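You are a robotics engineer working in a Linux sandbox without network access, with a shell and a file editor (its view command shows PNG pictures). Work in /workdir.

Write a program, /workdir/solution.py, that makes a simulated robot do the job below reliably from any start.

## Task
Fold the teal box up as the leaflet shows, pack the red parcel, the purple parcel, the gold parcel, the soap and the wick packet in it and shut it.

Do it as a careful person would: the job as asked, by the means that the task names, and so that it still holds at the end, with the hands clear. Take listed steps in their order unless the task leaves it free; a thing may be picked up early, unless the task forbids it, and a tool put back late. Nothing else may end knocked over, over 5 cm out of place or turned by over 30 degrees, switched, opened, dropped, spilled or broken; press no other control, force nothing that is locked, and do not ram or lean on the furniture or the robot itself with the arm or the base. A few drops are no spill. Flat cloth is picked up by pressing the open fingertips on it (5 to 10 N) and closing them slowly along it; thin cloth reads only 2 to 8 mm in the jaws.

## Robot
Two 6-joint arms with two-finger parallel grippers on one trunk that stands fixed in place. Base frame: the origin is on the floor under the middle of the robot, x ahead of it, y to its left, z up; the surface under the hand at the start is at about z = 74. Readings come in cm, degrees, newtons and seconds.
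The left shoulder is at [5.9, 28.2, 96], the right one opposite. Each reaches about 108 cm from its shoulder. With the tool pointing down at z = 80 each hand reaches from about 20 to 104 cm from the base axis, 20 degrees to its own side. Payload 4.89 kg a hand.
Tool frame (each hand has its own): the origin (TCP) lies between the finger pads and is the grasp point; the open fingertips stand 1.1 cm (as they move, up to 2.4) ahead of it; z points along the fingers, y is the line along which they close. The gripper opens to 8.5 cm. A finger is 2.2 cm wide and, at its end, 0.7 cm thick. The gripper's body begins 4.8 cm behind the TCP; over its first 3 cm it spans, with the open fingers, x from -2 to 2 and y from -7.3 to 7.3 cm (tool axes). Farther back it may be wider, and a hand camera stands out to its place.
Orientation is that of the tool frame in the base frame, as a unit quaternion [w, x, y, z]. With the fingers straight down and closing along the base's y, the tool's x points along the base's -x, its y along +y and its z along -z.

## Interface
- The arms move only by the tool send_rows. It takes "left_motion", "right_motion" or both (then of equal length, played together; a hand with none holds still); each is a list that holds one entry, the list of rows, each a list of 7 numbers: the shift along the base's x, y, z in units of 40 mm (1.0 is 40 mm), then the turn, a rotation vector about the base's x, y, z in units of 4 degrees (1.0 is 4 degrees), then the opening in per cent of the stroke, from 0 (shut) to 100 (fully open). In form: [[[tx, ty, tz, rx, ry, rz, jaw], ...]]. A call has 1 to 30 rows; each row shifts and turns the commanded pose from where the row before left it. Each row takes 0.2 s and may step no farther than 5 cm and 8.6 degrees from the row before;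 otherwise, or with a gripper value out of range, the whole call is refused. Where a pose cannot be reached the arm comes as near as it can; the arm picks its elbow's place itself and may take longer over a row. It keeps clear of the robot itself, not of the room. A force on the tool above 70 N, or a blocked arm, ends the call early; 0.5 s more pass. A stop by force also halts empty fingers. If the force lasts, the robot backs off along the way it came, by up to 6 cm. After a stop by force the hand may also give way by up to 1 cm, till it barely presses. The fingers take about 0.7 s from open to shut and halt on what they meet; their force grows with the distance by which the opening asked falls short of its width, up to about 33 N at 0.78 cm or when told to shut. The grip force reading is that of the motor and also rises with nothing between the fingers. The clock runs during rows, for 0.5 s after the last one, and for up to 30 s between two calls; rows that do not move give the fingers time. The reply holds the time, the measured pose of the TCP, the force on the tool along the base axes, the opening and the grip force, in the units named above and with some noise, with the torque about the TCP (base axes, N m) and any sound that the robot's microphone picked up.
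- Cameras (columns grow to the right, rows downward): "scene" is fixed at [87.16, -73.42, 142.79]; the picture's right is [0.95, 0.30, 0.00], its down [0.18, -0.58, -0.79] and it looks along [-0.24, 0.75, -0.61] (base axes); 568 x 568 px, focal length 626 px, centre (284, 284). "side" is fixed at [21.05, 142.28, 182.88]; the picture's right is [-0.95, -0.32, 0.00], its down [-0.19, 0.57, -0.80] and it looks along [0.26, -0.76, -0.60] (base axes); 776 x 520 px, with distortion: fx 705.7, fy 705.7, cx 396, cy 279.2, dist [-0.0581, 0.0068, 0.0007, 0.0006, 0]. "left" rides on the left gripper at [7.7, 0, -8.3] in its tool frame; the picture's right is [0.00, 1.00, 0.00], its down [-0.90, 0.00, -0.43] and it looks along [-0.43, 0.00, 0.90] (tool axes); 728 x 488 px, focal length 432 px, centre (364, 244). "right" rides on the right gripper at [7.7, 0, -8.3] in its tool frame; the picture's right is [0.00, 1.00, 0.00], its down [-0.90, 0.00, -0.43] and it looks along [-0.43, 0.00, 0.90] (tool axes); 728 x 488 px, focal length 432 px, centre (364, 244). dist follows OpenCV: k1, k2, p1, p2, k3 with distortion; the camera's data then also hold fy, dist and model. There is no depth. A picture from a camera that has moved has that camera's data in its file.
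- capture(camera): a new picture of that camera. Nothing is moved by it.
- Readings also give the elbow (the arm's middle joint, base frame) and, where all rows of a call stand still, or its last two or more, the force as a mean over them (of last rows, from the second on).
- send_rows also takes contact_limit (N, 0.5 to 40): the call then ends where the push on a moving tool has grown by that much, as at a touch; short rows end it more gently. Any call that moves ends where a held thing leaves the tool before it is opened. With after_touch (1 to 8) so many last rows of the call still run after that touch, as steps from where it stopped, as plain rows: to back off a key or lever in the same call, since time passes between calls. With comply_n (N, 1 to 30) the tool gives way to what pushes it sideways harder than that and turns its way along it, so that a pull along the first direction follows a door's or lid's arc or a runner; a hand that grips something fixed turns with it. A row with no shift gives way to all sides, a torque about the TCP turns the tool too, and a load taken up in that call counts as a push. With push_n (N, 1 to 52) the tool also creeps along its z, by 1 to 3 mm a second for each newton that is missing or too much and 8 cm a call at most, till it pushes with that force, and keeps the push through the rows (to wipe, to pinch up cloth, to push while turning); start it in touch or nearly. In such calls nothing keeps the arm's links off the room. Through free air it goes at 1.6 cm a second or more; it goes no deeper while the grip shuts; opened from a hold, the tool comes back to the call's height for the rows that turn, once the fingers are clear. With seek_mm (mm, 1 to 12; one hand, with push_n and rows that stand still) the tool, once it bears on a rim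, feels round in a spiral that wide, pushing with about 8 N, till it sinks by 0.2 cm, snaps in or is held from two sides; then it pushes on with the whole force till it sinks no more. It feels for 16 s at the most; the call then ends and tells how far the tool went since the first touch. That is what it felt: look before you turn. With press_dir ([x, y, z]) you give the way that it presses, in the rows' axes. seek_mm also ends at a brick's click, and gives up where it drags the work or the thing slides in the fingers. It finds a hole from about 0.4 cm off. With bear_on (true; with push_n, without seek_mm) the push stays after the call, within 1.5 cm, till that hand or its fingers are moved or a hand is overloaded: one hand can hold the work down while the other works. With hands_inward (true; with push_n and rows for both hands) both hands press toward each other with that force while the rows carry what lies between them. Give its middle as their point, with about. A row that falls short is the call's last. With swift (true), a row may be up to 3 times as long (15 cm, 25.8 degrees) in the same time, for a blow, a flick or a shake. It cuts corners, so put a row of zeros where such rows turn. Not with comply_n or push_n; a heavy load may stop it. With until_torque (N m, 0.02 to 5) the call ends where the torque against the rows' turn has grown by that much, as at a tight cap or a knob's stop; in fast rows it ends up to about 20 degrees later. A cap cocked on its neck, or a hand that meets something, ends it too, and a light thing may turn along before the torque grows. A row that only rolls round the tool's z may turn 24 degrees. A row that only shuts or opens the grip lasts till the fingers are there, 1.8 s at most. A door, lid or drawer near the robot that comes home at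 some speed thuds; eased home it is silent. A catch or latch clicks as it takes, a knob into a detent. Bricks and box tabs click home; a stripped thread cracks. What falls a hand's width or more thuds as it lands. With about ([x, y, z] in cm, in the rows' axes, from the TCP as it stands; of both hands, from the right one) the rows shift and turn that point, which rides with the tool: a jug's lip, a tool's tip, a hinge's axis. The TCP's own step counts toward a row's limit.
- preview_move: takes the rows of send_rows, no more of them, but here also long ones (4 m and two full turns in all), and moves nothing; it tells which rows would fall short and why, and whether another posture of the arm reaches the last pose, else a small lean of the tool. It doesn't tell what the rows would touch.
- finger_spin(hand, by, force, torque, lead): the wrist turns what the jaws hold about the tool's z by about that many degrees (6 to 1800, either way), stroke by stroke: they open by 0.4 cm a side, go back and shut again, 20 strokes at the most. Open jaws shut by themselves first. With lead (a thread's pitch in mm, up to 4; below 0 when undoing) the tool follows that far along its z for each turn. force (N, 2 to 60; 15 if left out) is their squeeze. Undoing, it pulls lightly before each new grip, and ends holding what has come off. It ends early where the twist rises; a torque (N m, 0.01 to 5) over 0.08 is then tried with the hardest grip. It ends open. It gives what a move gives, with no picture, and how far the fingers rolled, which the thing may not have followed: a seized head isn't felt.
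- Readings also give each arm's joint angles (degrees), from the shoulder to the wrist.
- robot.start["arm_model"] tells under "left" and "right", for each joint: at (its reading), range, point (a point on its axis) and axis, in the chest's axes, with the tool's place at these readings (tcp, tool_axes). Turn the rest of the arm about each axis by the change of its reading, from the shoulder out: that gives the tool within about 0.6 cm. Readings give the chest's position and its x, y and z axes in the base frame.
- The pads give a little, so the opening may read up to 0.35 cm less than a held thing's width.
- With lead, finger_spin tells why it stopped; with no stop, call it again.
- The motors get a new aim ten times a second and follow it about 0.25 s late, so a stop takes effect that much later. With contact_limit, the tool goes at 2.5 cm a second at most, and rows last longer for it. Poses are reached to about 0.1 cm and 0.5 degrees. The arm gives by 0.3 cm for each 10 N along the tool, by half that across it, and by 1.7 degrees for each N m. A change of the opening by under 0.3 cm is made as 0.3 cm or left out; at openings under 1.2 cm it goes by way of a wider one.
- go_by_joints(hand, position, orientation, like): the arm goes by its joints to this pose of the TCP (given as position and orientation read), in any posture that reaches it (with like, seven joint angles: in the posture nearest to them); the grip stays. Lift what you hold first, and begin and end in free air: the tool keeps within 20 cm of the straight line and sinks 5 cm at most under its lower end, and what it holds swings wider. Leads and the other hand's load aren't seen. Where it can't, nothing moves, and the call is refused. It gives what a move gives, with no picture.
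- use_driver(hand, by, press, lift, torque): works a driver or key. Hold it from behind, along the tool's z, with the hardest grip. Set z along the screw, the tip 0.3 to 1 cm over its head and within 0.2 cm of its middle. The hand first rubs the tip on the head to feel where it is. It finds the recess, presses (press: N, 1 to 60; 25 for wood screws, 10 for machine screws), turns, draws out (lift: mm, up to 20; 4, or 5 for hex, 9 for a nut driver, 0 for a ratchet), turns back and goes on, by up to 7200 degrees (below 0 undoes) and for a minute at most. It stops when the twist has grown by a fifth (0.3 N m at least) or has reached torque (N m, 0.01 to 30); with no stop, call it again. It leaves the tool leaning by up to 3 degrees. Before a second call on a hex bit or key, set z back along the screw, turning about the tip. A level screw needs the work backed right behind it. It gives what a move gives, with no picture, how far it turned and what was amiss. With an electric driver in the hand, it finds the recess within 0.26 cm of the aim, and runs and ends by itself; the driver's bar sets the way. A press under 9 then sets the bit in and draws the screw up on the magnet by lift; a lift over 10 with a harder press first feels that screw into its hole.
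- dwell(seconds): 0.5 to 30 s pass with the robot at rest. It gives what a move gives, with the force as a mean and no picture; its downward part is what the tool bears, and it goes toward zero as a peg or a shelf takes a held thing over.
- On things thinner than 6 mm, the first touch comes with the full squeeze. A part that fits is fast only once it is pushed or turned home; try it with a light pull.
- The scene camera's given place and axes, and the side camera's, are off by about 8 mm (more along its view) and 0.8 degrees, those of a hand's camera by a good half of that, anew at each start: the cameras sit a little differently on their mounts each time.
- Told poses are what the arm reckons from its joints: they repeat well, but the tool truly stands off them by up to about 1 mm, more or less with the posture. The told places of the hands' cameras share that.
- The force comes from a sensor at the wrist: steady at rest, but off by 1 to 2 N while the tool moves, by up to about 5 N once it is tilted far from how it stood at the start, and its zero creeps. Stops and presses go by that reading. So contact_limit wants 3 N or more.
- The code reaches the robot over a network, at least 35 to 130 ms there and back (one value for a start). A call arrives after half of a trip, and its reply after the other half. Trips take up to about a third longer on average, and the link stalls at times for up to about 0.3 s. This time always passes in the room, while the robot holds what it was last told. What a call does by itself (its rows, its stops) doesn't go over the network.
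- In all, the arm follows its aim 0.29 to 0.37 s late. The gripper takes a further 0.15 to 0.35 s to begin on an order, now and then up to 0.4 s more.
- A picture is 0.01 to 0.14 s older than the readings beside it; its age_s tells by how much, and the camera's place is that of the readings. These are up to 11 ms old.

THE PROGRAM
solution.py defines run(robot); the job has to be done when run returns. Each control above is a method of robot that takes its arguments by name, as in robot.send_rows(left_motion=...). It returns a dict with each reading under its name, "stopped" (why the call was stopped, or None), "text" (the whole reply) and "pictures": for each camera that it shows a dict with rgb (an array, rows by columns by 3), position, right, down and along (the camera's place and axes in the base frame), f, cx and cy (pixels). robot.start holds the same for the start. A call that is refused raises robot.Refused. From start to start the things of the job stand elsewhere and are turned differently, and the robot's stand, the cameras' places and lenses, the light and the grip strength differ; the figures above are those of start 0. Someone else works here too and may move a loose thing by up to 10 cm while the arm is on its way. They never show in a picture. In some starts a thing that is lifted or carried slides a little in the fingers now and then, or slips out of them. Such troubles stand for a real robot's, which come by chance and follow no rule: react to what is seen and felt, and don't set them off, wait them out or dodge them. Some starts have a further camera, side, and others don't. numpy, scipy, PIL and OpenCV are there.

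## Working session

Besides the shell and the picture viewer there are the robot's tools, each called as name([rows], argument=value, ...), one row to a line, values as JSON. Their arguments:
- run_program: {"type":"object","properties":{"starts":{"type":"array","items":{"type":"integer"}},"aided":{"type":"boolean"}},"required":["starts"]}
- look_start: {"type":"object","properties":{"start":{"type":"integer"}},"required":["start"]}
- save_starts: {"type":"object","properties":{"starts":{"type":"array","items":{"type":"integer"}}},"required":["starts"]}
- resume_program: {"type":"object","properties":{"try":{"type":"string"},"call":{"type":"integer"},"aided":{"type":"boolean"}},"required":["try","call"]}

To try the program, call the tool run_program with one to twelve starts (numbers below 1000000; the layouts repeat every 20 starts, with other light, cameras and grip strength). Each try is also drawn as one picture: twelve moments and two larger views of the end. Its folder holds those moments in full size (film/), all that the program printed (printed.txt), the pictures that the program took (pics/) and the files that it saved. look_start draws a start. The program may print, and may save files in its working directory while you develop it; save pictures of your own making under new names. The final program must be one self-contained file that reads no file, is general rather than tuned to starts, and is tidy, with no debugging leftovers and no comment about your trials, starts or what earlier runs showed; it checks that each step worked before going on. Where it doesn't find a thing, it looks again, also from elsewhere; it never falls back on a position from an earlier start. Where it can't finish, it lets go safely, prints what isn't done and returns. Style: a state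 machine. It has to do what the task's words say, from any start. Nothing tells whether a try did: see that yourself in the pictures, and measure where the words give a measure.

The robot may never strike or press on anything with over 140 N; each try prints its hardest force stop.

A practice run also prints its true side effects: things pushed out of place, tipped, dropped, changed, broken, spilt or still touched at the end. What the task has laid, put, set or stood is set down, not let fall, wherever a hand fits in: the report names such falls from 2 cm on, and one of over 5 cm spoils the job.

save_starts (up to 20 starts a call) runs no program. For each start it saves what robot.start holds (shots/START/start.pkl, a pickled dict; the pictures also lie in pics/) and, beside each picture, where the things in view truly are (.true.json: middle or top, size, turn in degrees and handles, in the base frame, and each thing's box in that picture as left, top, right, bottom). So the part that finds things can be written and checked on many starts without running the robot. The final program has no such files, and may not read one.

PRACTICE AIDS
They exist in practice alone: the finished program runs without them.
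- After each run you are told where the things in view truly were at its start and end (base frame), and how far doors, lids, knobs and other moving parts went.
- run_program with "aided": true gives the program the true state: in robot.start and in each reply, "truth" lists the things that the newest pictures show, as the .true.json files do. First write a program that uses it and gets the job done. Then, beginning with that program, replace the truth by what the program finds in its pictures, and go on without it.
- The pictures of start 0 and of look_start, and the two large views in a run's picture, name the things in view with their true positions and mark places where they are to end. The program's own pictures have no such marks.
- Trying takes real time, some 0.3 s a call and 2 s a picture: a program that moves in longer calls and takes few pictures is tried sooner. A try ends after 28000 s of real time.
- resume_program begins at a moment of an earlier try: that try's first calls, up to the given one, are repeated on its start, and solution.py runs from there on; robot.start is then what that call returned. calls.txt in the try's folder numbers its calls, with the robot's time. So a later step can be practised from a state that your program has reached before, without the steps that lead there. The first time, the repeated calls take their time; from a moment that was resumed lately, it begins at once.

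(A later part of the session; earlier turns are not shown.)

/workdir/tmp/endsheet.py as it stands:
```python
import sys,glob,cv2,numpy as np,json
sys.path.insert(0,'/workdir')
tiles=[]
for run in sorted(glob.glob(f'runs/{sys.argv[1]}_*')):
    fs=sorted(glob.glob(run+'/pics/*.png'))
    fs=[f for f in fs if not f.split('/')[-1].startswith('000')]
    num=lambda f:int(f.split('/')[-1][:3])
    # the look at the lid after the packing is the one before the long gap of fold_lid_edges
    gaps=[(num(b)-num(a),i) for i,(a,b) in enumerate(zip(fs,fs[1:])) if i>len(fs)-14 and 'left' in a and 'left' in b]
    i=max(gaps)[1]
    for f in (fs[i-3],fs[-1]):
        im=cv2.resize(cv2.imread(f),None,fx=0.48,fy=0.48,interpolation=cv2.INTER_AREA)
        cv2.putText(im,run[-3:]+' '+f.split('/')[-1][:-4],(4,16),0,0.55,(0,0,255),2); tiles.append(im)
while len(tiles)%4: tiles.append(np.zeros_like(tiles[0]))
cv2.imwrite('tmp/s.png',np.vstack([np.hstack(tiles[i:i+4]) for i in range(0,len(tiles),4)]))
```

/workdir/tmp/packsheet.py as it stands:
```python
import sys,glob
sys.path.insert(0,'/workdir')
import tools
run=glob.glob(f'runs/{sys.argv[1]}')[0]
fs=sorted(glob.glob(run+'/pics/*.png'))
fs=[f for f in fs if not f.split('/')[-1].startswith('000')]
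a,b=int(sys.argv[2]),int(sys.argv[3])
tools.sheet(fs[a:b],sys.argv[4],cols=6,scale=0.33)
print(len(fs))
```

View /workdir/tmp/s.png

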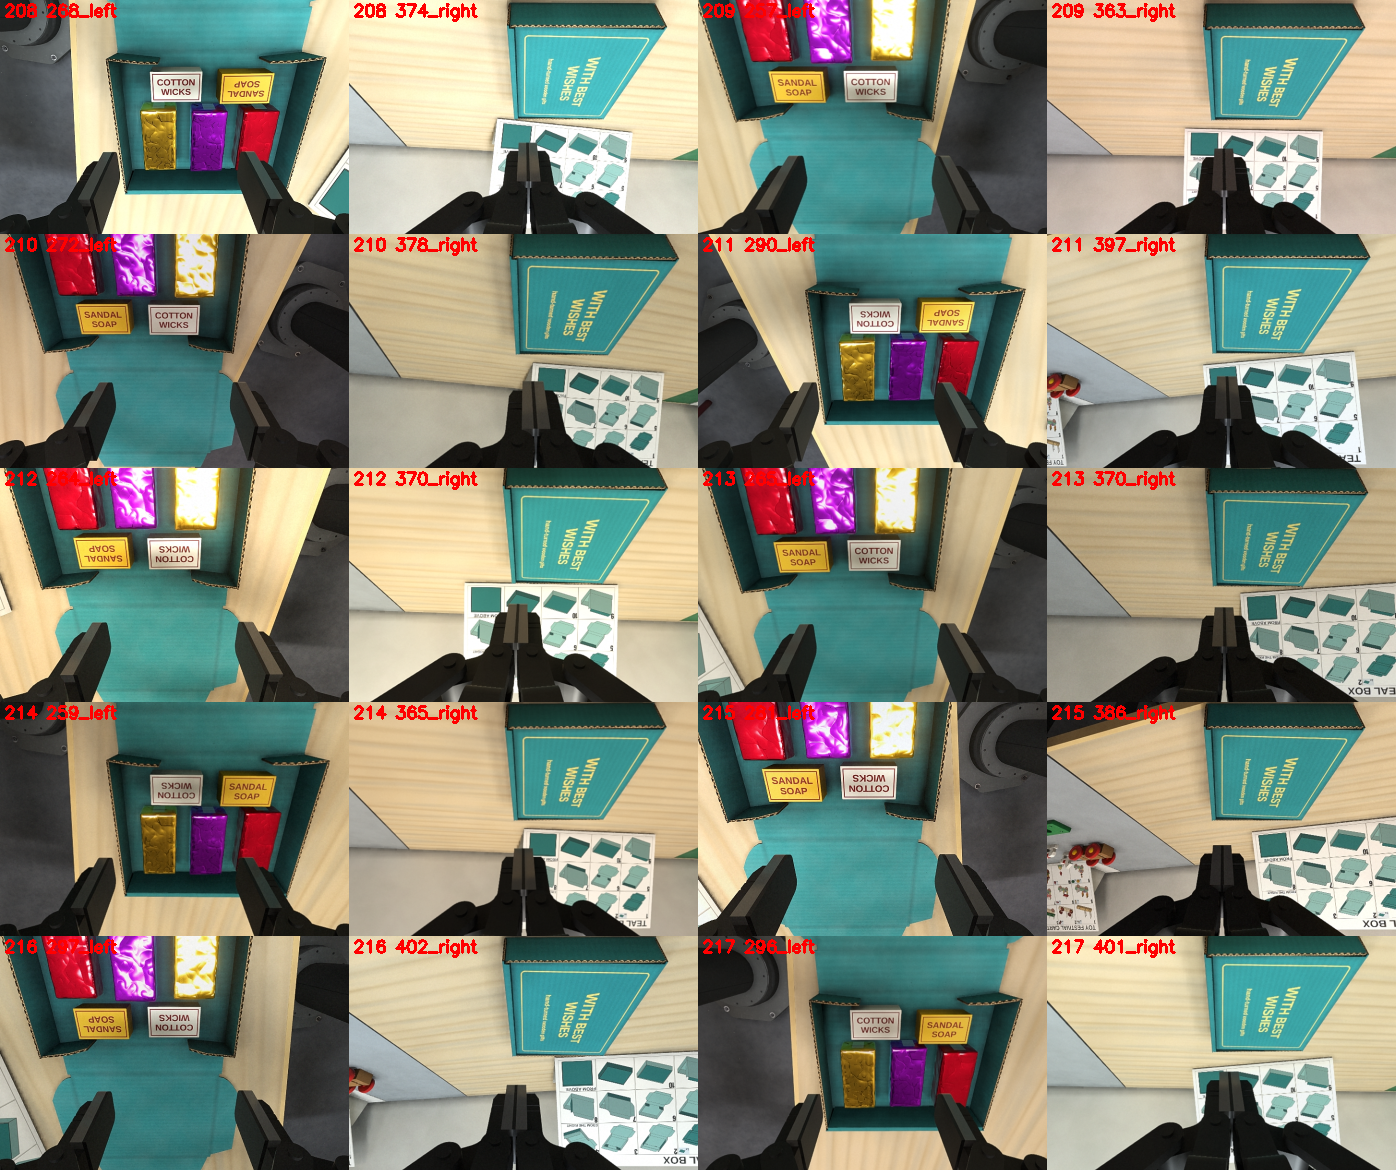

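run_program(starts=[218,219,220,221,222,223,224,225,226,227], aided=false)

```text
start 218: the program ran to its end; ended at 858 s after 322 calls; force stops 0; side effects: none; picture: runs/087_start218/film.png
truly, at the start (base frame, cm): teal box middle [57.8, -3.4, 74.1], turned 26.0 degrees; red parcel middle [41.7, -37.0, 75.7], turned -37.0 degrees; teal box inside top [57.7, -3.3, 74.3], turned 26.0 degrees; purple parcel middle [61.1, -37.8, 75.7], turned -91.0 degrees; gold parcel middle [52.7, 51.6, 75.7], turned -142.0 degrees; soap middle [69.3, -31.5, 75.5], turned -56.0 degrees; wick packet middle [66.5, 41.3, 75.5], turned -41.0 degrees; teal box inner wall middle [65.7, -19.8, 74.1], turned to 0.0 degrees (shut 90.0, open 0.0); teal box wall top middle [64.5, -17.3, 74.1], turned to -0.0 degrees (shut 90.0, open 0.0); teal box lid middle [47.0, 18.8, 74.1], turned to 0.0 degrees (shut 90.0, open 0.0); teal box back wall middle [52.3, 7.9, 74.1], turned to -0.0 degrees (shut 90.0, open 0.0); teal box front wall middle [63.3, -14.8, 74.1], turned to -0.0 degrees (shut 90.0, open 0.0); teal box right lid wing middle [59.2, 25.1, 74.1], turned to 0.0 degrees (shut 90.0, open 0.0); teal box right back ear middle [65.5, 14.2, 74.1], turned to 0.0 degrees (shut 90.0, open 0.0); teal box left front ear middle [50.2, -21.3, 74.1], turned to 0.0 degrees (shut 90.0, open 0.0); teal box lid flap middle [42.0, 29.3, 74.1], turned to 0.0 degrees (shut 90.0, open 0.0)
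truly, at the end (base frame, cm): teal box middle [58.1, -4.6, 74.1], turned 23.0 degrees; red parcel middle [65.4, -3.9, 76.0], turned -68.0 degrees; teal box inside top [58.0, -4.4, 74.3], turned 23.0 degrees; purple parcel middle [58.9, -6.5, 76.0], turned -68.0 degrees; gold parcel middle [52.4, -9.0, 76.0], turned -68.0 degrees; soap middle [60.1, 2.6, 75.8], turned 22.0 degrees; wick packet middle [51.7, -0.6, 75.8], turned 22.0 degrees; teal box wall top middle [61.9, -13.7, 79.1], turned to 84.1 degrees (shut 90.0, open 0.0); teal box left front ear middle [53.3, -17.2, 76.6], turned to 89.6 degrees (shut 90.0, open 0.0); teal box front wall middle [62.0, -14.0, 76.6], turned to 89.4 degrees (shut 90.0, open 0.0); teal box inner wall middle [61.7, -13.3, 76.7], turned to 95.1 degrees (shut 90.0, open 0.0); teal box lid flap middle [61.4, -12.6, 76.6], turned to 102.5 degrees (shut 90.0, open 0.0); teal box right front ear middle [70.4, -10.1, 76.6], turned to 89.6 degrees (shut 90.0, open 0.0); teal box lid middle [57.9, -4.2, 78.8], turned to 90.9 degrees (shut 90.0, open 0.0); teal box left lid wing middle [47.2, -8.9, 76.9], turned to 87.8 degrees (shut 90.0, open 0.0); teal box left side middle [46.9, -9.2, 76.6], turned to 89.5 degrees (shut 90.0, open 0.0)
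truly, parts that move: teal box inner wall turns from 90 (shut) to 0 (open) degrees: 0 at the start, 0 to 105.8 on the way, 95.1 at the end; teal box wall top turns from 90 (shut) to 0 (open) degrees: -0 at the start, -0 to 97.6 on the way, 84.1 at the end; teal box lid turns from 90 (shut) to 0 (open) degrees: 0 at the start, -2.7 to 90.9 on the way, 90.9 at the end; teal box back wall turns from 90 (shut) to 0 (open) degrees: -0 at the start, -0.7 to 90.7 on the way, 90.7 at the end; teal box front wall turns from 90 (shut) to 0 (open) degrees: -0 at the start, -0 to 90.5 on the way, 89.4 at the end; teal box right lid wing turns from 90 (shut) to 0 (open) degrees: 0 at the start, 0 to 169.6 on the way, 100.2 at the end; teal box right back ear turns from 90 (shut) to 0 (open) degrees: 0 at the start, -27.9 to 161.3 on the way, 95.6 at the end; teal box left front ear turns from 90 (shut) to 0 (open) degrees: 0 at the start, -44.1 to 148.8 on the way, 89.6 at the end

start 219: the program ran to its end; ended at 852 s after 329 calls; force stops 0; side effects: none; picture: runs/087_start219/film.png
truly, at the start (base frame, cm): teal box middle [64.3, -18.1, 74.1], turned 20.0 degrees; red parcel middle [68.3, -50.5, 75.7], turned 88.0 degrees; teal box inside top [64.2, -18.0, 74.3], turned 20.0 degrees; purple parcel middle [88.1, -40.0, 75.7], turned -105.0 degrees; gold parcel middle [60.8, 34.9, 75.7], turned -156.0 degrees; soap middle [60.8, -51.3, 75.5], turned 92.0 degrees; wick packet middle [49.5, 33.3, 75.5], turned -38.0 degrees; teal box right lid wing middle [68.5, 10.1, 74.1], turned to 0.0 degrees (shut 90.0, open 0.0); teal box lid middle [55.8, 5.1, 74.1], turned to 0.0 degrees (shut 90.0, open 0.0); teal box lid flap middle [51.8, 16.1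, 74.1], turned to 0.0 degrees (shut 90.0, open 0.0); teal box right back ear middle [73.7, -1.3, 74.1], turned to 0.0 degrees (shut 90.0, open 0.0); teal box left front ear middle [54.9, -35.1, 74.1], turned to 0.0 degrees (shut 90.0, open 0.0); teal box back wall middle [60.0, -6.3, 74.1], turned to -0.0 degrees (shut 90.0, open 0.0); teal box left side middle [50.6, -23.1, 74.1], turned to 0.0 degrees (shut 90.0, open 0.0); teal box front wall middle [68.6, -30.0, 74.1], turned to -0.0 degrees (shut 90.0, open 0.0); teal box wall top middle [69.6, -32.6, 74.1], turned to -0.0 degrees (shut 90.0, open 0.0)
truly, at the end (base frame, cm): teal box middle [68.1, -19.8, 74.1], turned 19.0 degrees; red parcel middle [75.4, -19.7, 76.0], turned 109.0 degrees; teal box inside top [68.1, -19.7, 74.3], turned 19.0 degrees; purple parcel middle [68.8, -21.9, 76.0], turned -71.0 degrees; gold parcel middle [62.0, -23.9, 76.0], turned -71.0 degrees; soap middle [70.4, -12.6, 75.8], turned 19.0 degrees; wick packet middle [62.0, -15.5, 75.8], turned 19.0 degrees; teal box wall top middle [71.4, -29.1, 79.1], turned to 85.0 degrees (shut 90.0, open 0.0); teal box left front ear middle [62.7, -32.2, 76.6], turned to 89.6 degrees (shut 90.0, open 0.0); teal box front wall middle [71.5, -29.4, 76.6], turned to 89.4 degrees (shut 90.0, open 0.0); teal box inner wall middle [71.3, -28.8, 76.7], turned to 94.1 degrees (shut 90.0, open 0.0); teal box lid flap middle [71.0, -28.0, 76.3], turned to 102.6 degrees (shut 90.0, open 0.0); teal box right front ear middle [80.1, -26.0, 76.6], turned to 89.6 degrees (shut 90.0, open 0.0); teal box lid middle [68.0, -19.4, 78.7], turned to 91.5 degrees (shut 90.0, open 0.0); teal box left side middle [56.6, -23.8, 76.6], turned to 89.7 degrees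 (shut 90.0, open 0.0); teal box left lid wing middle [57.0, -23.5, 76.7], turned to 87.8 degrees (shut 90.0, open 0.0)
truly, parts that move: teal box right lid wing turns from 90 (shut) to 0 (open) degrees: 0 at the start, 0 to 171.9 on the way, 101.5 at the end; teal box lid turns from 90 (shut) to 0 (open) degrees: 0 at the start, 0 to 91.5 on the way, 91.5 at the end; teal box lid flap turns from 90 (shut) to 0 (open) degrees: 0 at the start, 0 to 172 on the way, 102.6 at the end; teal box right back ear turns from 90 (shut) to 0 (open) degrees: 0 at the start, -27.9 to 162.3 on the way, 96 at the end; teal box left front ear turns from 90 (shut) to 0 (open) degrees: 0 at the start, -41.1 to 149 on the way, 89.6 at the end; teal box back wall turns from 90 (shut) to 0 (open) degrees: -0 at the start, -0.6 to 90.7 on the way, 90.7 at the end; teal box left side turns from 90 (shut) to 0 (open) degrees: 0 at the start, 0 to 149.7 on the way, 89.7 at the end; teal box front wall turns from 90 (shut) to 0 (open) degrees: -0 at the start, -0 to 91.3 on the way, 89.4 at the end

start 220: the program ran to its end; ended at 832 s after 323 calls; force stops 0; side effects: none; picture: runs/087_start220/film.png
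truly, at the start (base frame, cm): teal box middle [66.7, -0.2, 74.1], turned 29.0 degrees; red parcel middle [48.6, -34.2, 75.7], turned 106.0 degrees; teal box inside top [66.6, -0.1, 74.3], turned 29.0 degrees; purple parcel middle [81.2, -25.4, 75.7], turned 69.0 degrees; gold parcel middle [57.2, 43.7, 75.7], turned 24.0 degrees; soap middle [57.7, -29.7, 75.5], turned -87.0 degrees; wick packet middle [72.4, 37.7, 75.5], turned 23.0 degrees; teal box right lid wing middle [66.6, 28.3, 74.1], turned to 0.0 degrees (shut 90.0, open 0.0); teal box lid middle [54.8, 21.4, 74.1], turned to 0.0 degrees (shut 90.0, open 0.0); teal box right back ear middle [73.5, 17.8, 74.1], turned to 0.0 degrees (shut 90.0, open 0.0); teal box back wall middle [60.6, 10.8, 74.1], turned to -0.0 degrees (shut 90.0, open 0.0); teal box lid flap middle [49.2, 31.7, 74.1], turned to 0.0 degrees (shut 90.0, open 0.0); teal box left front ear middle [60.0, -18.4, 74.1], turned to 0.0 degrees (shut 90.0, open 0.0); teal box inner wall middle [75.4, -16.2, 74.1], turned to 0.0 degrees (shut 90.0, open 0.0); teal box left lid wing middle [42.7, 15.2, 74.1], turned to 0.0 degrees (shut 90.0, open 0.0); teal box wall top middle [74.1, -13.8, 74.1], turned to -0.0 degrees (shut 90.0, open 0.0)
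truly, at the end (base frame, cm): teal box middle [63.3, -2.8, 74.1], turned 25.0 degrees; red parcel middle [70.4, -1.7, 76.0], turned 115.0 degrees; teal box inside top [63.3, -2.7, 74.3], turned 25.0 degrees; purple parcel middle [64.2, -4.9, 76.0], turned 115.0 degrees; gold parcel middle [57.8, -8.0, 76.0], turned -65.0 degrees; soap middle [64.8, 4.4, 75.8], turned -155.0 degrees; wick packet middle [56.6, 0.7, 75.8], turned 25.0 degrees; teal box wall top middle [67.5, -11.8, 79.1], turned to 82.5 degrees (shut 90.0, open 0.0); teal box left front ear middle [59.1, -15.7, 76.6], turned to 89.6 degrees (shut 90.0, open 0.0); teal box front wall middle [67.6, -12.1, 76.6], turned to 89.5 degrees (shut 90.0, open 0.0); teal box inner wall middle [67.3, -11.4, 76.7], turned to 96.6 degrees (shut 90.0, open 0.0); teal box lid flap middle [67.0, -10.7, 76.5], turned to 102.6 degrees (shut 90.0, open 0.0); teal box right front ear middle [75.9, -7.8, 76.6], turned to 89.6 degrees (shut 90.0, open 0.0); teal box lid middle [63.1, -2.4, 78.8], turned to 91.0 degrees (shut 90.0, open 0.0); teal box left lid wing middle [52.6, -7.7, 76.8], turned to 87.8 degrees (shut 90.0, open 0.0); teal box left side middle [52.3, -8.0, 76.6], turned to 89.5 degrees (shut 90.0, open 0.0)
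truly, parts that move: teal box right lid wing turns from 90 (shut) to 0 (open) degrees: 0 at the start, 0 to 168.8 on the way, 99.6 at the end; teal box lid turns from 90 (shut) to 0 (open) degrees: 0 at the start, -0.1 to 91 on the way, 91 at the end; teal box right back ear turns from 90 (shut) to 0 (open) degrees: 0 at the start, -27.9 to 158.2 on the way, 94.2 at the end; teal box back wall turns from 90 (shut) to 0 (open) degrees: -0 at the start, -0.8 to 90.7 on the way, 90.6 at the end; teal box lid flap turns from 90 (shut) to 0 (open) degrees: 0 at the start, 0 to 172 on the way, 102.6 at the end; teal box left front ear turns from 90 (shut) to 0 (open) degrees: 0 at the start, -35.3 to 149.6 on the way, 89.6 at the end; teal box inner wall turns from 90 (shut) to 0 (open) degrees: 0 at the start, 0 to 107.8 on the way, 96.6 at the end; teal box left lid wing turns from 90 (shut) to 0 (open) degrees: 0 at the start, 0 to 100 on the way, 87.8 at the end

start 221: the program ran to its end; ended at 832 s after 315 calls; force stops 0; side effects: none; picture: runs/087_start221/film.png
truly, at the start (base frame, cm): teal box middle [65.1, -3.3, 74.1], turned 1.0 degrees; red parcel middle [58.5, -38.3, 75.7], turned -74.0 degrees; teal box inside top [65.1, -3.1, 74.3], turned 1.0 degrees; purple parcel middle [76.4, -32.8, 75.7], turned -113.0 degrees; gold parcel middle [68.7, 54.3, 75.7], turned -157.0 degrees; soap middle [87.5, -40.4, 75.5], turned 32.0 degrees; wick packet middle [83.3, 38.5, 75.5], turned 47.0 degrees; teal box inner wall middle [65.5, -21.4, 74.1], turned to 0.0 degrees (shut 90.0, open 0.0); teal box wall top middle [65.5, -18.7, 74.1], turned to -0.0 degrees (shut 90.0, open 0.0); teal box front wall middle [65.4, -15.9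, 74.1], turned to -0.0 degrees (shut 90.0, open 0.0); teal box left front ear middle [50.8, -16.4, 74.1], turned to 0.0 degrees (shut 90.0, open 0.0); teal box left side middle [50.5, -3.6, 74.1], turned to 0.0 degrees (shut 90.0, open 0.0); teal box right front ear middle [80.0, -15.6, 74.1], turned to 0.0 degrees (shut 90.0, open 0.0); teal box left lid wing middle [50.8, 21.5, 74.1], turned to 0.0 degrees (shut 90.0, open 0.0); teal box lid middle [64.5, 21.5, 74.1], turned to 0.0 degrees (shut 90.0, open 0.0); teal box left back ear middle [50.2, 9.0, 74.1], turned to 0.0 degrees (shut 90.0, open 0.0)
truly, at the end (base frame, cm): teal box middle [66.1, -5.0, 74.1], turned 0.0 degrees; red parcel middle [73.0, -6.9, 76.0], turned -90.0 degrees; teal box inside top [66.1, -4.9, 74.3], turned 0.0 degrees; purple parcel middle [66.0, -7.3, 76.0], turned -90.0 degrees; gold parcel middle [59.0, -7.2, 76.0], turned -90.0 degrees; soap middle [70.5, 1.0, 75.8], turned 0.0 degrees; wick packet middle [61.6, 0.7, 75.8], turned 0.0 degrees; teal box wall top middle [66.1, -14.9, 79.1], turned to 83.9 degrees (shut 90.0, open 0.0); teal box left front ear middle [56.9, -14.9, 76.6], turned to 89.6 degrees (shut 90.0, open 0.0); teal box front wall middle [66.1, -15.2, 76.6], turned to 89.4 degrees (shut 90.0, open 0.0); teal box inner wall middle [66.1, -14.5, 76.7], turned to 95.2 degrees (shut 90.0, open 0.0); teal box lid flap middle [66.1, -13.7, 76.5], turned to 102.6 degrees (shut 90.0, open 0.0); teal box right front ear middle [75.4, -14.8, 76.6], turned to 89.6 degrees (shut 90.0, open 0.0); teal box lid middle [66.1, -4.6, 78.8], turned to 91.1 degrees (shut 90.0, open 0.0); teal box left lid wing middle [54.3, -4.9, 76.8], turned to 87.8 degrees (shut 90.0, open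 0.0); teal box left side middle [53.9, -5.1, 76.6], turned to 89.5 degrees (shut 90.0, open 0.0)
truly, parts that move: teal box inner wall turns from 90 (shut) to 0 (open) degrees: 0 at the start, 0 to 108.8 on the way, 95.2 at the end; teal box wall top turns from 90 (shut) to 0 (open) degrees: -0 at the start, -0 to 98.3 on the way, 83.9 at the end; teal box front wall turns from 90 (shut) to 0 (open) degrees: -0 at the start, -0 to 91.5 on the way, 89.4 at the end; teal box left front ear turns from 90 (shut) to 0 (open) degrees: 0 at the start, -42.6 to 149.2 on the way, 89.6 at the end; teal box left side turns from 90 (shut) to 0 (open) degrees: 0 at the start, 0 to 150.1 on the way, 89.5 at the end; teal box right front ear turns from 90 (shut) to 0 (open) degrees: 0 at the start, -27.9 to 148.9 on the way, 89.6 at the end; teal box left lid wing turns from 90 (shut) to 0 (open) degrees: 0 at the start, 0 to 99.4 on the way, 87.8 at the end; teal box lid turns from 90 (shut) to 0 (open) degrees: 0 at the start, -2.7 to 91.1 on the way, 91.1 at the end

start 222: the program ran to its end; ended at 878 s after 328 calls; force stops 0; side effects: none; picture: runs/087_start222/film.png
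truly, at the start (base frame, cm): teal box middle [78.1, -24.0, 74.1], turned 10.0 degrees; red parcel middle [62.9, -52.9, 75.7], turned 5.0 degrees; teal box inside top [78.1, -23.8, 74.3], turned 10.0 degrees; purple parcel middle [90.1, -50.3, 75.7], turned 111.0 degrees; gold parcel middle [63.0, 33.1, 75.7], turned 93.0 degrees; soap middle [73.8, -52.6, 75.5], turned -19.0 degrees; wick packet middle [64.0, 18.7, 75.5], turned 91.0 degrees; teal box left front ear middle [65.9, -39.0, 74.1], turned to 0.0 degrees (shut 90.0, open 0.0); teal box inner wall middle [81.2, -41.8, 74.1], turned to 0.0 degrees (shut 90.0, open 0.0); teal box wall top middle [80.8, -39.1, 74.1], turned to -0.0 degrees (shut 90.0, open 0.0); teal box left lid wing middle [60.3, -1.6, 74.1], turned to 0.0 degrees (shut 90.0, open 0.0); teal box front wall middle [80.3, -36.4, 74.1], turned to -0.0 degrees (shut 90.0, open 0.0); teal box left side middle [63.7, -26.5, 74.1], turned to 0.0 degrees (shut 90.0, open 0.0); teal box left back ear middle [61.6, -14.1, 74.1], turned to 0.0 degrees (shut 90.0, open 0.0); teal box lid middle [73.8, 0.4, 74.1], turned to 0.0 degrees (shut 90.0, open 0.0); teal box lid flap middle [71.8, 11.9, 74.1], turned to 0.0 degrees (shut 90.0, open 0.0)
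truly, at the end (base frame, cm): teal box middle [65.1, -26.5, 74.1], turned 8.0 degrees; red parcel middle [72.4, -27.3, 76.0], turned -82.0 degrees; teal box inside top [65.1, -26.3, 74.3], turned 8.0 degrees; purple parcel middle [65.4, -28.5, 76.0], turned 97.0 degrees; gold parcel middle [58.3, -29.5, 76.0], turned 98.0 degrees; soap middle [68.8, -20.2, 75.8], turned 8.0 degrees; wick packet middle [59.8, -21.0, 75.8], turned 7.0 degrees; teal box wall top middle [66.4, -36.3, 79.1], turned to 81.8 degrees (shut 90.0, open 0.0); teal box left front ear middle [57.3, -37.5, 76.6], turned to 89.6 degrees (shut 90.0, open 0.0); teal box front wall middle [66.5, -36.6, 76.6], turned to 89.5 degrees (shut 90.0, open 0.0); teal box inner wall middle [66.4, -35.9, 76.7], turned to 97.3 degrees (shut 90.0, open 0.0); teal box lid flap middle [66.3, -35.1, 76.5], turned to 102.5 degrees (shut 90.0, open 0.0); teal box right front ear middle [75.6, -35.0, 76.6], turned to 89.6 degrees (shut 90.0, open 0.0); teal box lid middle [65.0, -26.1, 78.7], turned to 91.2 degrees (shut 90.0, open 0.0); teal box left lid wing middle [53.4, -27.9, 76.8], turned to 87.8 degrees (shut 90.0, open 0.0); teal box left side middle [53.0, -28.1, 76.6], turned to 89.6 degrees (shut 90.0, open 0.0)
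truly, parts that move: teal box left front ear turns from 90 (shut) to 0 (open) degrees: 0 at the start, -46.1 to 149.7 on the way, 89.6 at the end; teal box inner wall turns from 90 (shut) to 0 (open) degrees: 0 at the start, 0 to 106.4 on the way, 97.3 at the end; teal box wall top turns from 90 (shut) to 0 (open) degrees: -0 at the start, -0 to 97.6 on the way, 81.8 at the end; teal box left lid wing turns from 90 (shut) to 0 (open) degrees: 0 at the start, -0.2 to 102.1 on the way, 87.8 at the end; teal box front wall turns from 90 (shut) to 0 (open) degrees: -0 at the start, -0 to 90.5 on the way, 89.5 at the end; teal box left side turns from 90 (shut) to 0 (open) degrees: 0 at the start, -0.9 to 151 on the way, 89.6 at the end; teal box left back ear turns from 90 (shut) to 0 (open) degrees: 0 at the start, -46 to 162.9 on the way, 96 at the end; teal box lid turns from 90 (shut) to 0 (open) degrees: 0 at the start, -2.7 to 91.2 on the way, 91.2 at the end

start 223: the program ran to its end; ended at 812 s after 323 calls; force stops 0; side effects: none; picture: runs/087_start223/film.png
truly, at the start (base frame, cm): teal box middle [65.2, -18.8, 74.1], turned -3.0 degrees; red parcel middle [53.9, -52.8, 75.7], turned 68.0 degrees; teal box inside top [65.2, -18.6, 74.3], turned -3.0 degrees; purple parcel middle [66.2, -48.6, 75.7], turned 27.0 degrees; gold parcel middle [54.7, 26.3, 75.7], turned 5.0 degrees; soap middle [89.0, -38.0, 75.5], turned -102.0 degrees; wick packet middle [69.2, 32.1, 75.5], turned 55.0 degrees; teal box left lid wing middle [52.9, 7.0, 74.1], turned to 0.0 degrees (shut 90.0, open 0.0); teal box lid middle [66.5, 5.9, 74.1], turned to 0.0 degrees (shut 90.0, open 0.0); teal box lid flap middle [67.2, 17.6, 74.1],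 turned to 0.0 degrees (shut 90.0, open 0.0); teal box left back ear middle [51.3, -5.4, 74.1], turned to 0.0 degrees (shut 90.0, open 0.0); teal box inner wall middle [64.3, -36.9, 74.1], turned to 0.0 degrees (shut 90.0, open 0.0); teal box back wall middle [65.9, -6.2, 74.1], turned to -0.0 degrees (shut 90.0, open 0.0); teal box wall top middle [64.4, -34.2, 74.1], turned to -0.0 degrees (shut 90.0, open 0.0); teal box front wall middle [64.6, -31.4, 74.1], turned to -0.0 degrees (shut 90.0, open 0.0); teal box left front ear middle [50.0, -30.7, 74.1], turned to 0.0 degrees (shut 90.0, open 0.0)
truly, at the end (base frame, cm): teal box middle [63.5, -20.5, 74.1], turned -6.0 degrees; red parcel middle [70.2, -23.3, 76.0], turned 84.0 degrees; teal box inside top [63.6, -20.4, 74.3], turned -6.0 degrees; purple parcel middle [63.2, -22.7, 76.0], turned 84.0 degrees; gold parcel middle [56.1, -22.0, 76.0], turned 83.0 degrees; soap middle [68.6, -15.1, 75.8], turned 173.0 degrees; wick packet middle [59.6, -14.0, 75.8], turned -6.0 degrees; teal box wall top middle [62.5, -30.3, 79.1], turned to 82.5 degrees (shut 90.0, open 0.0); teal box left front ear middle [53.3, -29.4, 76.6], turned to 89.6 degrees (shut 90.0, open 0.0); teal box front wall middle [62.5, -30.7, 76.6], turned to 89.5 degrees (shut 90.0, open 0.0); teal box inner wall middle [62.5, -30.0, 76.7], turned to 96.6 degrees (shut 90.0, open 0.0); teal box lid flap middle [62.6, -29.2, 76.6], turned to 102.6 degrees (shut 90.0, open 0.0); teal box right front ear middle [71.7, -31.3, 76.6], turned to 89.6 degrees (shut 90.0, open 0.0); teal box lid middle [63.6, -20.1, 78.8], turned to 90.7 degrees (shut 90.0, open 0.0); teal box left lid wing middle [51.8, -19.2, 76.9], turned to 87.8 degrees (shut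 90.0, open 0.0); teal box left side middle [51.4, -19.3, 76.6], turned to 89.5 degrees (shut 90.0, open 0.0)
truly, parts that move: teal box left lid wing turns from 90 (shut) to 0 (open) degrees: 0 at the start, 0 to 98.9 on the way, 87.8 at the end; teal box lid turns from 90 (shut) to 0 (open) degrees: 0 at the start, 0 to 90.7 on the way, 90.7 at the end; teal box lid flap turns from 90 (shut) to 0 (open) degrees: 0 at the start, 0 to 172 on the way, 102.6 at the end; teal box left back ear turns from 90 (shut) to 0 (open) degrees: 0 at the start, -43 to 165.1 on the way, 97.2 at the end; teal box inner wall turns from 90 (shut) to 0 (open) degrees: 0 at the start, 0 to 108 on the way, 96.6 at the end; teal box back wall turns from 90 (shut) to 0 (open) degrees: -0 at the start, -0.6 to 90.7 on the way, 90.7 at the end; teal box wall top turns from 90 (shut) to 0 (open) degrees: -0 at the start, -0 to 97.6 on the way, 82.5 at the end; teal box front wall turns from 90 (shut) to 0 (open) degrees: -0 at the start, -0 to 91.1 on the way, 89.5 at the end

start 224: the program ran to its end; ended at 947 s after 364 calls; force stops 0; side effects: none; picture: runs/087_start224/film.png
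truly, at the start (base frame, cm): teal box middle [71.1, -19.1, 74.1], turned 7.0 degrees; red parcel middle [67.2, -50.1, 75.7], turned -96.0 degrees; teal box inside top [71.0, -18.9, 74.3], turned 7.0 degrees; purple parcel middle [74.9, -48.3, 75.7], turned -95.0 degrees; gold parcel middle [74.2, 33.3, 75.7], turned -79.0 degrees; soap middle [83.4, -49.4, 75.5], turned -144.0 degrees; wick packet middle [62.7, 31.1, 75.5], turned -98.0 degrees; teal box inner wall middle [73.1, -37.1, 74.1], turned to 0.0 degrees (shut 90.0, open 0.0); teal box wall top middle [72.8, -34.4, 74.1], turned to -0.0 degrees (shut 90.0, open 0.0); teal box lid flap middle [66.9, 17.1, 74.1], turned to 0.0 degrees (shut 90.0, open 0.0); teal box front wall middle [72.5, -31.6, 74.1], turned to -0.0 degrees (shut 90.0, open 0.0); teal box left front ear middle [58.0, -33.4, 74.1], turned to 0.0 degrees (shut 90.0, open 0.0); teal box left lid wing middle [54.7, 4.2, 74.1], turned to 0.0 degrees (shut 90.0, open 0.0); teal box lid middle [68.2, 5.5, 74.1], turned to 0.0 degrees (shut 90.0, open 0.0); teal box right front ear middle [87.0, -30.1, 74.1], turned to 0.0 degrees (shut 90.0, open 0.0); teal box back wall middle [69.6, -6.6, 74.1], turned to -0.0 degrees (shut 90.0, open 0.0)
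truly, at the end (base frame, cm): teal box middle [68.3, -19.0, 74.1], turned 4.0 degrees; teal box inside top [68.3, -18.8, 74.3], turned 4.0 degrees; purple parcel middle [68.5, -21.3, 76.0], turned -86.0 degrees; gold parcel middle [61.4, -21.6, 76.0], turned -87.0 degrees; wick packet middle [63.5, -13.4, 75.8], turned -176.0 degrees; teal box wall top middle [69.0, -28.8, 79.1], turned to 83.3 degrees (shut 90.0, open 0.0); teal box left front ear middle [59.8, -29.4, 76.6], turned to 89.6 degrees (shut 90.0, open 0.0); teal box front wall middle [69.0, -29.2, 76.6], turned to 89.5 degrees (shut 90.0, open 0.0); teal box inner wall middle [69.0, -28.5, 76.7], turned to 95.8 degrees (shut 90.0, open 0.0); teal box lid flap middle [68.9, -27.7, 76.5], turned to 102.5 degrees (shut 90.0, open 0.0); teal box lid middle [68.3, -18.6, 78.7], turned to 91.1 degrees (shut 90.0, open 0.0); teal box left lid wing middle [56.6, -19.6, 76.8], turned to 87.8 degrees (shut 90.0, open 0.0); teal box left side middle [56.2, -19.8, 76.6], turned to 89.6 degrees (shut 90.0, open 0.0); teal box right lid wing middle [79.6, -18.1, 76.8], turned to 101.6 degrees (shut 90.0, open 0.0); teal box right side middle [80.5, -18.2, 76.6], turned to 89.5 degrees (shut 90.0, open 0.0); teal box left back ear middle [58.3, -10.2, 76.6], turned to 96.6 degrees (shut 90.0, open 0.0)
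truly, parts that move: teal box inner wall turns from 90 (shut) to 0 (open) degrees: 0 at the start, 0 to 107.6 on the way, 95.8 at the end; teal box wall top turns from 90 (shut) to 0 (open) degrees: -0 at the start, -0 to 97.6 on the way, 83.3 at the end; teal box lid flap turns from 90 (shut) to 0 (open) degrees: 0 at the start, 0 to 172 on the way, 102.5 at the end; teal box front wall turns from 90 (shut) to 0 (open) degrees: -0 at the start, -0 to 90.5 on the way, 89.5 at the end; teal box left front ear turns from 90 (shut) to 0 (open) degrees: 0 at the start, -47.8 to 149.6 on the way, 89.6 at the end; teal box left lid wing turns from 90 (shut) to 0 (open) degrees: 0 at the start, 0 to 101.5 on the way, 87.8 at the end; teal box lid turns from 90 (shut) to 0 (open) degrees: 0 at the start, -2.7 to 91.1 on the way, 91.1 at the end; teal box right front ear turns from 90 (shut) to 0 (open) degrees: 0 at the start, -27.9 to 149.8 on the way, 89.6 at the end

start 225: the program ran to its end; ended at 913 s after 350 calls; force stops 0; side effects: none; picture: runs/087_start225/film.png
truly, at the start (base frame, cm): teal box middle [71.8, -16.0, 74.1], turned -17.0 degrees; red parcel middle [94.2, -35.3, 75.7], turned 129.0 degrees; teal box inside top [71.8, -15.8, 74.3], turned -17.0 degrees; purple parcel middle [68.1, -43.4, 75.7], turned 116.0 degrees; gold parcel middle [60.4, 33.7, 75.7], turned -146.0 degrees; soap middle [57.0, -52.3, 75.5], turned 128.0 degrees; wick packet middle [87.2, 32.5, 75.5], turned -157.0 degrees; teal box left lid wing middle [65.9, 11.9, 74.1], turned to 0.0 degrees (shut 90.0, open 0.0); teal box left back ear middle [61.4, 0.2, 74.1], turned to 0.0 degrees (shut 90.0, open 0.0); teal box inner wall middle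 [66.6, -33.4, 74.1], turned to 0.0 degrees (shut 90.0, open 0.0); teal box left side middle [57.8, -11.8, 74.1], turned to 0.0 degrees (shut 90.0, open 0.0); teal box lid middle [78.8, 7.7, 74.1], turned to 0.0 degrees (shut 90.0, open 0.0); teal box back wall middle [75.4, -3.9, 74.1], turned to -0.0 degrees (shut 90.0, open 0.0); teal box wall top middle [67.4, -30.7, 74.1], turned to -0.0 degrees (shut 90.0, open 0.0); teal box front wall middle [68.2, -28.1, 74.1], turned to -0.0 degrees (shut 90.0, open 0.0); teal box left front ear middle [54.2, -24.0, 74.1], turned to 0.0 degrees (shut 90.0, open 0.0)
truly, at the end (base frame, cm): teal box middle [61.9, -12.1, 74.1], turned -18.0 degrees; red parcel middle [67.9, -16.1, 76.0], turned 72.0 degrees; purple parcel middle [61.3, -14.0, 76.0], turned 72.0 degrees; gold parcel middle [54.6, -11.8, 76.0], turned -108.0 degrees; soap middle [68.0, -8.1, 75.8], turned 162.0 degrees; wick packet middle [59.5, -5.0, 75.8], turned 162.0 degrees; teal box wall top middle [58.9, -21.5, 79.1], turned to 83.9 degrees (shut 90.0, open 0.0); teal box left front ear middle [50.1, -18.6, 76.6], turned to 89.6 degrees (shut 90.0, open 0.0); teal box front wall middle [58.8, -21.8, 76.6], turned to 89.4 degrees (shut 90.0, open 0.0); teal box inner wall middle [59.0, -21.1, 76.7], turned to 95.2 degrees (shut 90.0, open 0.0); teal box lid flap middle [59.2, -20.4, 76.4], turned to 102.7 degrees (shut 90.0, open 0.0); teal box lid middle [62.1, -11.7, 78.7], turned to 91.3 degrees (shut 90.0, open 0.0); teal box left side middle [50.4, -8.4, 76.6], turned to 89.7 degrees (shut 90.0, open 0.0); teal box left lid wing middle [50.8, -8.3, 76.8], turned to 87.8 degrees (shut 90.0, open 0.0); teal box right lid wing middle [72.7, -15.5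, 76.8], turned to 101.4 degrees (shut 90.0, open 0.0); teal box right side middle [73.5, -15.9, 76.6], turned to 89.6 degrees (shut 90.0, open 0.0)
truly, parts that move: teal box left lid wing turns from 90 (shut) to 0 (open) degrees: 0 at the start, 0 to 99.3 on the way, 87.8 at the end; teal box left back ear turns from 90 (shut) to 0 (open) degrees: 0 at the start, -49.1 to 166 on the way, 98 at the end; teal box inner wall turns from 90 (shut) to 0 (open) degrees: 0 at the start, 0 to 108.3 on the way, 95.2 at the end; teal box left side turns from 90 (shut) to 0 (open) degrees: 0 at the start, 0 to 151.9 on the way, 89.7 at the end; teal box lid turns from 90 (shut) to 0 (open) degrees: 0 at the start, -2.7 to 91.3 on the way, 91.3 at the end; teal box back wall turns from 90 (shut) to 0 (open) degrees: -0 at the start, -0.1 to 90.8 on the way, 90.7 at the end; teal box wall top turns from 90 (shut) to 0 (open) degrees: -0 at the start, -0 to 98.5 on the way, 83.9 at the end; teal box front wall turns from 90 (shut) to 0 (open) degrees: -0 at the start, -0 to 90.5 on the way, 89.4 at the end

start 226: the program ran to its end; ended at 852 s after 332 calls; force stops 0; side effects: none; picture: runs/087_start226/film.png
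truly, at the start (base frame, cm): teal box middle [59.5, -12.4, 74.1], turned 5.0 degrees; red parcel middle [47.0, -41.9, 75.7], turned -46.0 degrees; teal box inside top [59.4, -12.2, 74.3], turned 5.0 degrees; purple parcel middle [59.7, -40.9, 75.7], turned 83.0 degrees; gold parcel middle [56.8, 43.7, 75.7], turned 16.0 degrees; soap middle [69.0, -40.5, 75.5], turned -156.0 degrees; wick packet middle [73.2, 35.0, 75.5], turned 163.0 degrees; teal box inner wall middle [60.9, -30.4, 74.1], turned to 0.0 degrees (shut 90.0, open 0.0); teal box lid middle [57.4, 12.3, 74.1], turned to 0.0 degrees (shut 90.0, open 0.0); teal box wall top middle [60.7, -27.7, 74.1], turned to -0.0 degrees (shut 90.0, open 0.0); teal box front wall middle [60.5, -24.9, 74.1], turned to -0.0 degrees (shut 90.0, open 0.0); teal box left lid wing middle [43.8, 11.5, 74.1], turned to 0.0 degrees (shut 90.0, open 0.0); teal box lid flap middle [56.5, 23.9, 74.1], turned to 0.0 degrees (shut 90.0, open 0.0); teal box back wall middle [58.4, 0.2, 74.1], turned to -0.0 degrees (shut 90.0, open 0.0); teal box right lid wing middle [71.0, 13.7, 74.1], turned to 0.0 degrees (shut 90.0, open 0.0); teal box left front ear middle [45.9, -26.2, 74.1], turned to 0.0 degrees (shut 90.0, open 0.0)
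truly, at the end (base frame, cm): teal box middle [61.5, -13.2, 74.1], turned 4.0 degrees; red parcel middle [68.5, -14.7, 76.0], turned -87.0 degrees; teal box inside top [61.5, -13.1, 74.3], turned 4.0 degrees; purple parcel middle [61.7, -15.4, 76.0], turned 93.0 degrees; gold parcel middle [54.6, -15.8, 76.0], turned 93.0 degrees; soap middle [65.7, -7.0, 75.8], turned -176.0 degrees; wick packet middle [56.7, -7.6, 75.8], turned -177.0 degrees; teal box wall top middle [62.1, -23.1, 79.1], turned to 83.9 degrees (shut 90.0, open 0.0); teal box left front ear middle [52.9, -23.6, 76.6], turned to 89.6 degrees (shut 90.0, open 0.0); teal box front wall middle [62.2, -23.4, 76.6], turned to 89.4 degrees (shut 90.0, open 0.0); teal box inner wall middle [62.1, -22.7, 76.7], turned to 95.2 degrees (shut 90.0, open 0.0); teal box lid flap middle [62.1, -21.9, 76.5], turned to 102.6 degrees (shut 90.0, open 0.0); teal box right front ear middle [71.4, -22.5, 76.6], turned to 89.6 degrees (shut 90.0, open 0.0); teal box lid middle [61.5, -12.8, 78.8], turned to 91.0 degrees (shut 90.0, open 0.0); teal box left lid wing middle [49.8, -13.8, 76.8], turned to 87.8 degrees (shut 90.0, open 0.0); teal box left side middle [49.4, -14.0, 76.6], turned to 89.5 degrees (shut 90.0, open 0.0)
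truly, parts that move: teal box inner wall turns from 90 (shut) to 0 (open) degrees: 0 at the start, 0 to 108.8 on the way, 95.2 at the end; teal box lid turns from 90 (shut) to 0 (open) degrees: 0 at the start, -2.7 to 91 on the way, 91 at the end; teal box wall top turns from 90 (shut) to 0 (open) degrees: -0 at the start, -0 to 98.4 on the way, 83.9 at the end; teal box front wall turns from 90 (shut) to 0 (open) degrees: -0 at the start, -0 to 90.6 on the way, 89.4 at the end; teal box left lid wing turns from 90 (shut) to 0 (open) degrees: 0 at the start, 0 to 99.5 on the way, 87.8 at the end; teal box lid flap turns from 90 (shut) to 0 (open) degrees: 0 at the start, 0 to 172 on the way, 102.6 at the end; teal box back wall turns from 90 (shut) to 0 (open) degrees: -0 at the start, -1.4 to 90.7 on the way, 90.7 at the end; teal box right lid wing turns from 90 (shut) to 0 (open) degrees: 0 at the start, 0 to 171 on the way, 100.9 at the end

start 227: the program ran to its end; ended at 970 s after 379 calls; force stops 1, the hardest at 70 N; side effects: none; picture: runs/087_start227/film.png
truly, at the start (base frame, cm): teal box middle [58.6, -14.7, 74.1], turned 19.0 degrees; red parcel middle [71.7, -40.2, 75.7], turned -59.0 degrees; teal box inside top [58.5, -14.5, 74.3], turned 19.0 degrees; purple parcel middle [45.8, -44.7, 75.7], turned 35.0 degrees; gold parcel middle [42.8, 33.1, 75.7], turned 163.0 degrees; soap middle [62.1, -52.1, 75.5], turned -76.0 degrees; wick packet middle [71.6, 16.5, 75.5], turned 32.0 degrees; teal box lid middle [50.4, 8.7, 74.1], turned to 0.0 degrees (shut 90.0, open 0.0); teal box right lid wing middle [63.2, 13.5, 74.1], turned to 0.0 degrees (shut 90.0, open 0.0); teal box back wall middle [54.4, -2.7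, 74.1], turned to -0.0 degrees (shut 90.0, open 0.0); teal box right back ear middle [68.2, 2.0, 74.1], turned to 0.0 degrees (shut 90.0, open 0.0); teal box lid flap middle [46.6, 19.7, 74.1], turned to 0.0 degrees (shut 90.0, open 0.0); teal box left lid wing middle [37.4, 4.5, 74.1], turned to 0.0 degrees (shut 90.0, open 0.0); teal box left back ear middle [40.6, -7.6, 74.1], turned to 0.0 degrees (shut 90.0, open 0.0); teal box left front ear middle [49.0, -31.5, 74.1], turned to 0.0 degrees (shut 90.0, open 0.0); teal box right side middle [72.4, -9.9, 74.1], turned to 0.0 degrees (shut 90.0, open 0.0)
truly, at the end (base frame, cm): teal box middle [61.4, -14.4, 74.1], turned 14.0 degrees; red parcel middle [68.7, -14.8, 76.0], turned -76.0 degrees; teal box inside top [61.4, -14.3, 74.3], turned 14.0 degrees; purple parcel middle [61.9, -16.6, 76.0], turned 104.0 degrees; gold parcel middle [55.1, -18.4, 76.0], turned 104.0 degrees; soap middle [64.3, -7.5, 75.8], turned -165.0 degrees; wick packet middle [55.5, -9.7, 75.8], turned 14.0 degrees; teal box wall top middle [63.9, -24.0, 79.1], turned to 84.8 degrees (shut 90.0, open 0.0); teal box left front ear middle [54.9, -26.3, 76.6], turned to 89.6 degrees (shut 90.0, open 0.0); teal box front wall middle [64.0, -24.3, 76.6], turned to 89.4 degrees (shut 90.0, open 0.0); teal box inner wall middle [63.8, -23.6, 76.7], turned to 94.3 degrees (shut 90.0, open 0.0); teal box lid flap middle [63.6, -22.9, 76.6], turned to 102.7 degrees (shut 90.0, open 0.0); teal box right front ear middle [72.8, -21.7, 76.6], turned to 89.6 degrees (shut 90.0, open 0.0); teal box lid middle [61.3, -14.0, 78.8], turned to 90.9 degrees (shut 90.0, open 0.0); teal box left lid wing middle [50.0, -17.2, 76.8], turned to 87.8 degrees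 (shut 90.0, open 0.0); teal box left side middle [49.6, -17.5, 76.6], turned to 89.5 degrees (shut 90.0, open 0.0)
truly, parts that move: teal box lid turns from 90 (shut) to 0 (open) degrees: 0 at the start, -2.7 to 90.9 on the way, 90.9 at the end; teal box right lid wing turns from 90 (shut) to 0 (open) degrees: 0 at the start, 0 to 168.8 on the way, 99.7 at the end; teal box back wall turns from 90 (shut) to 0 (open) degrees: -0 at the start, -0.9 to 90.7 on the way, 90.7 at the end; teal box right back ear turns from 90 (shut) to 0 (open) degrees: 0 at the start, -26.5 to 162.8 on the way, 96.1 at the end; teal box lid flap turns from 90 (shut) to 0 (open) degrees: 0 at the start, 0 to 172 on the way, 102.7 at the end; teal box left lid wing turns from 90 (shut) to 0 (open) degrees: 0 at the start, 0 to 99.6 on the way, 87.8 at the end; teal box left back ear turns from 90 (shut) to 0 (open) degrees: 0 at the start, -52.1 to 164.2 on the way, 96.8 at the end; teal box left front ear turns from 90 (shut) to 0 (open) degrees: 0 at the start, -52.1 to 150.2 on the way, 89.6 at the end
```

```bash
cd /workdir && for s in 218 219 220 221 222 223 224 225 226 227; do echo "$s: printed=[$(cat runs/087_start$s/printed.txt 2>/dev/null)] pics=$(ls runs/087_start$s/pics | grep -c png)"; done; python3 tmp/endsheet.py 087; python3 tmp/packsheet.py 087_start227 0 42 tmp/s227.png; python3 tmp/packsheet.py 087_start227 42 80 tmp/s227b.png;  python3 tmp/packsheet.py 087_start224 17 59 tmp/s224.png; python3 tmp/packsheet.py 087_start225 14 56 tmp/s225.png
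```

```text
218: printed=[] pics=55
219: printed=[] pics=58
220: printed=[] pics=54
221: printed=[] pics=53
222: printed=[] pics=55
223: printed=[] pics=54
224: printed=[] pics=67
225: printed=[] pics=63
226: printed=[] pics=62
227: printed=[] pics=68
64
64
63
59
```

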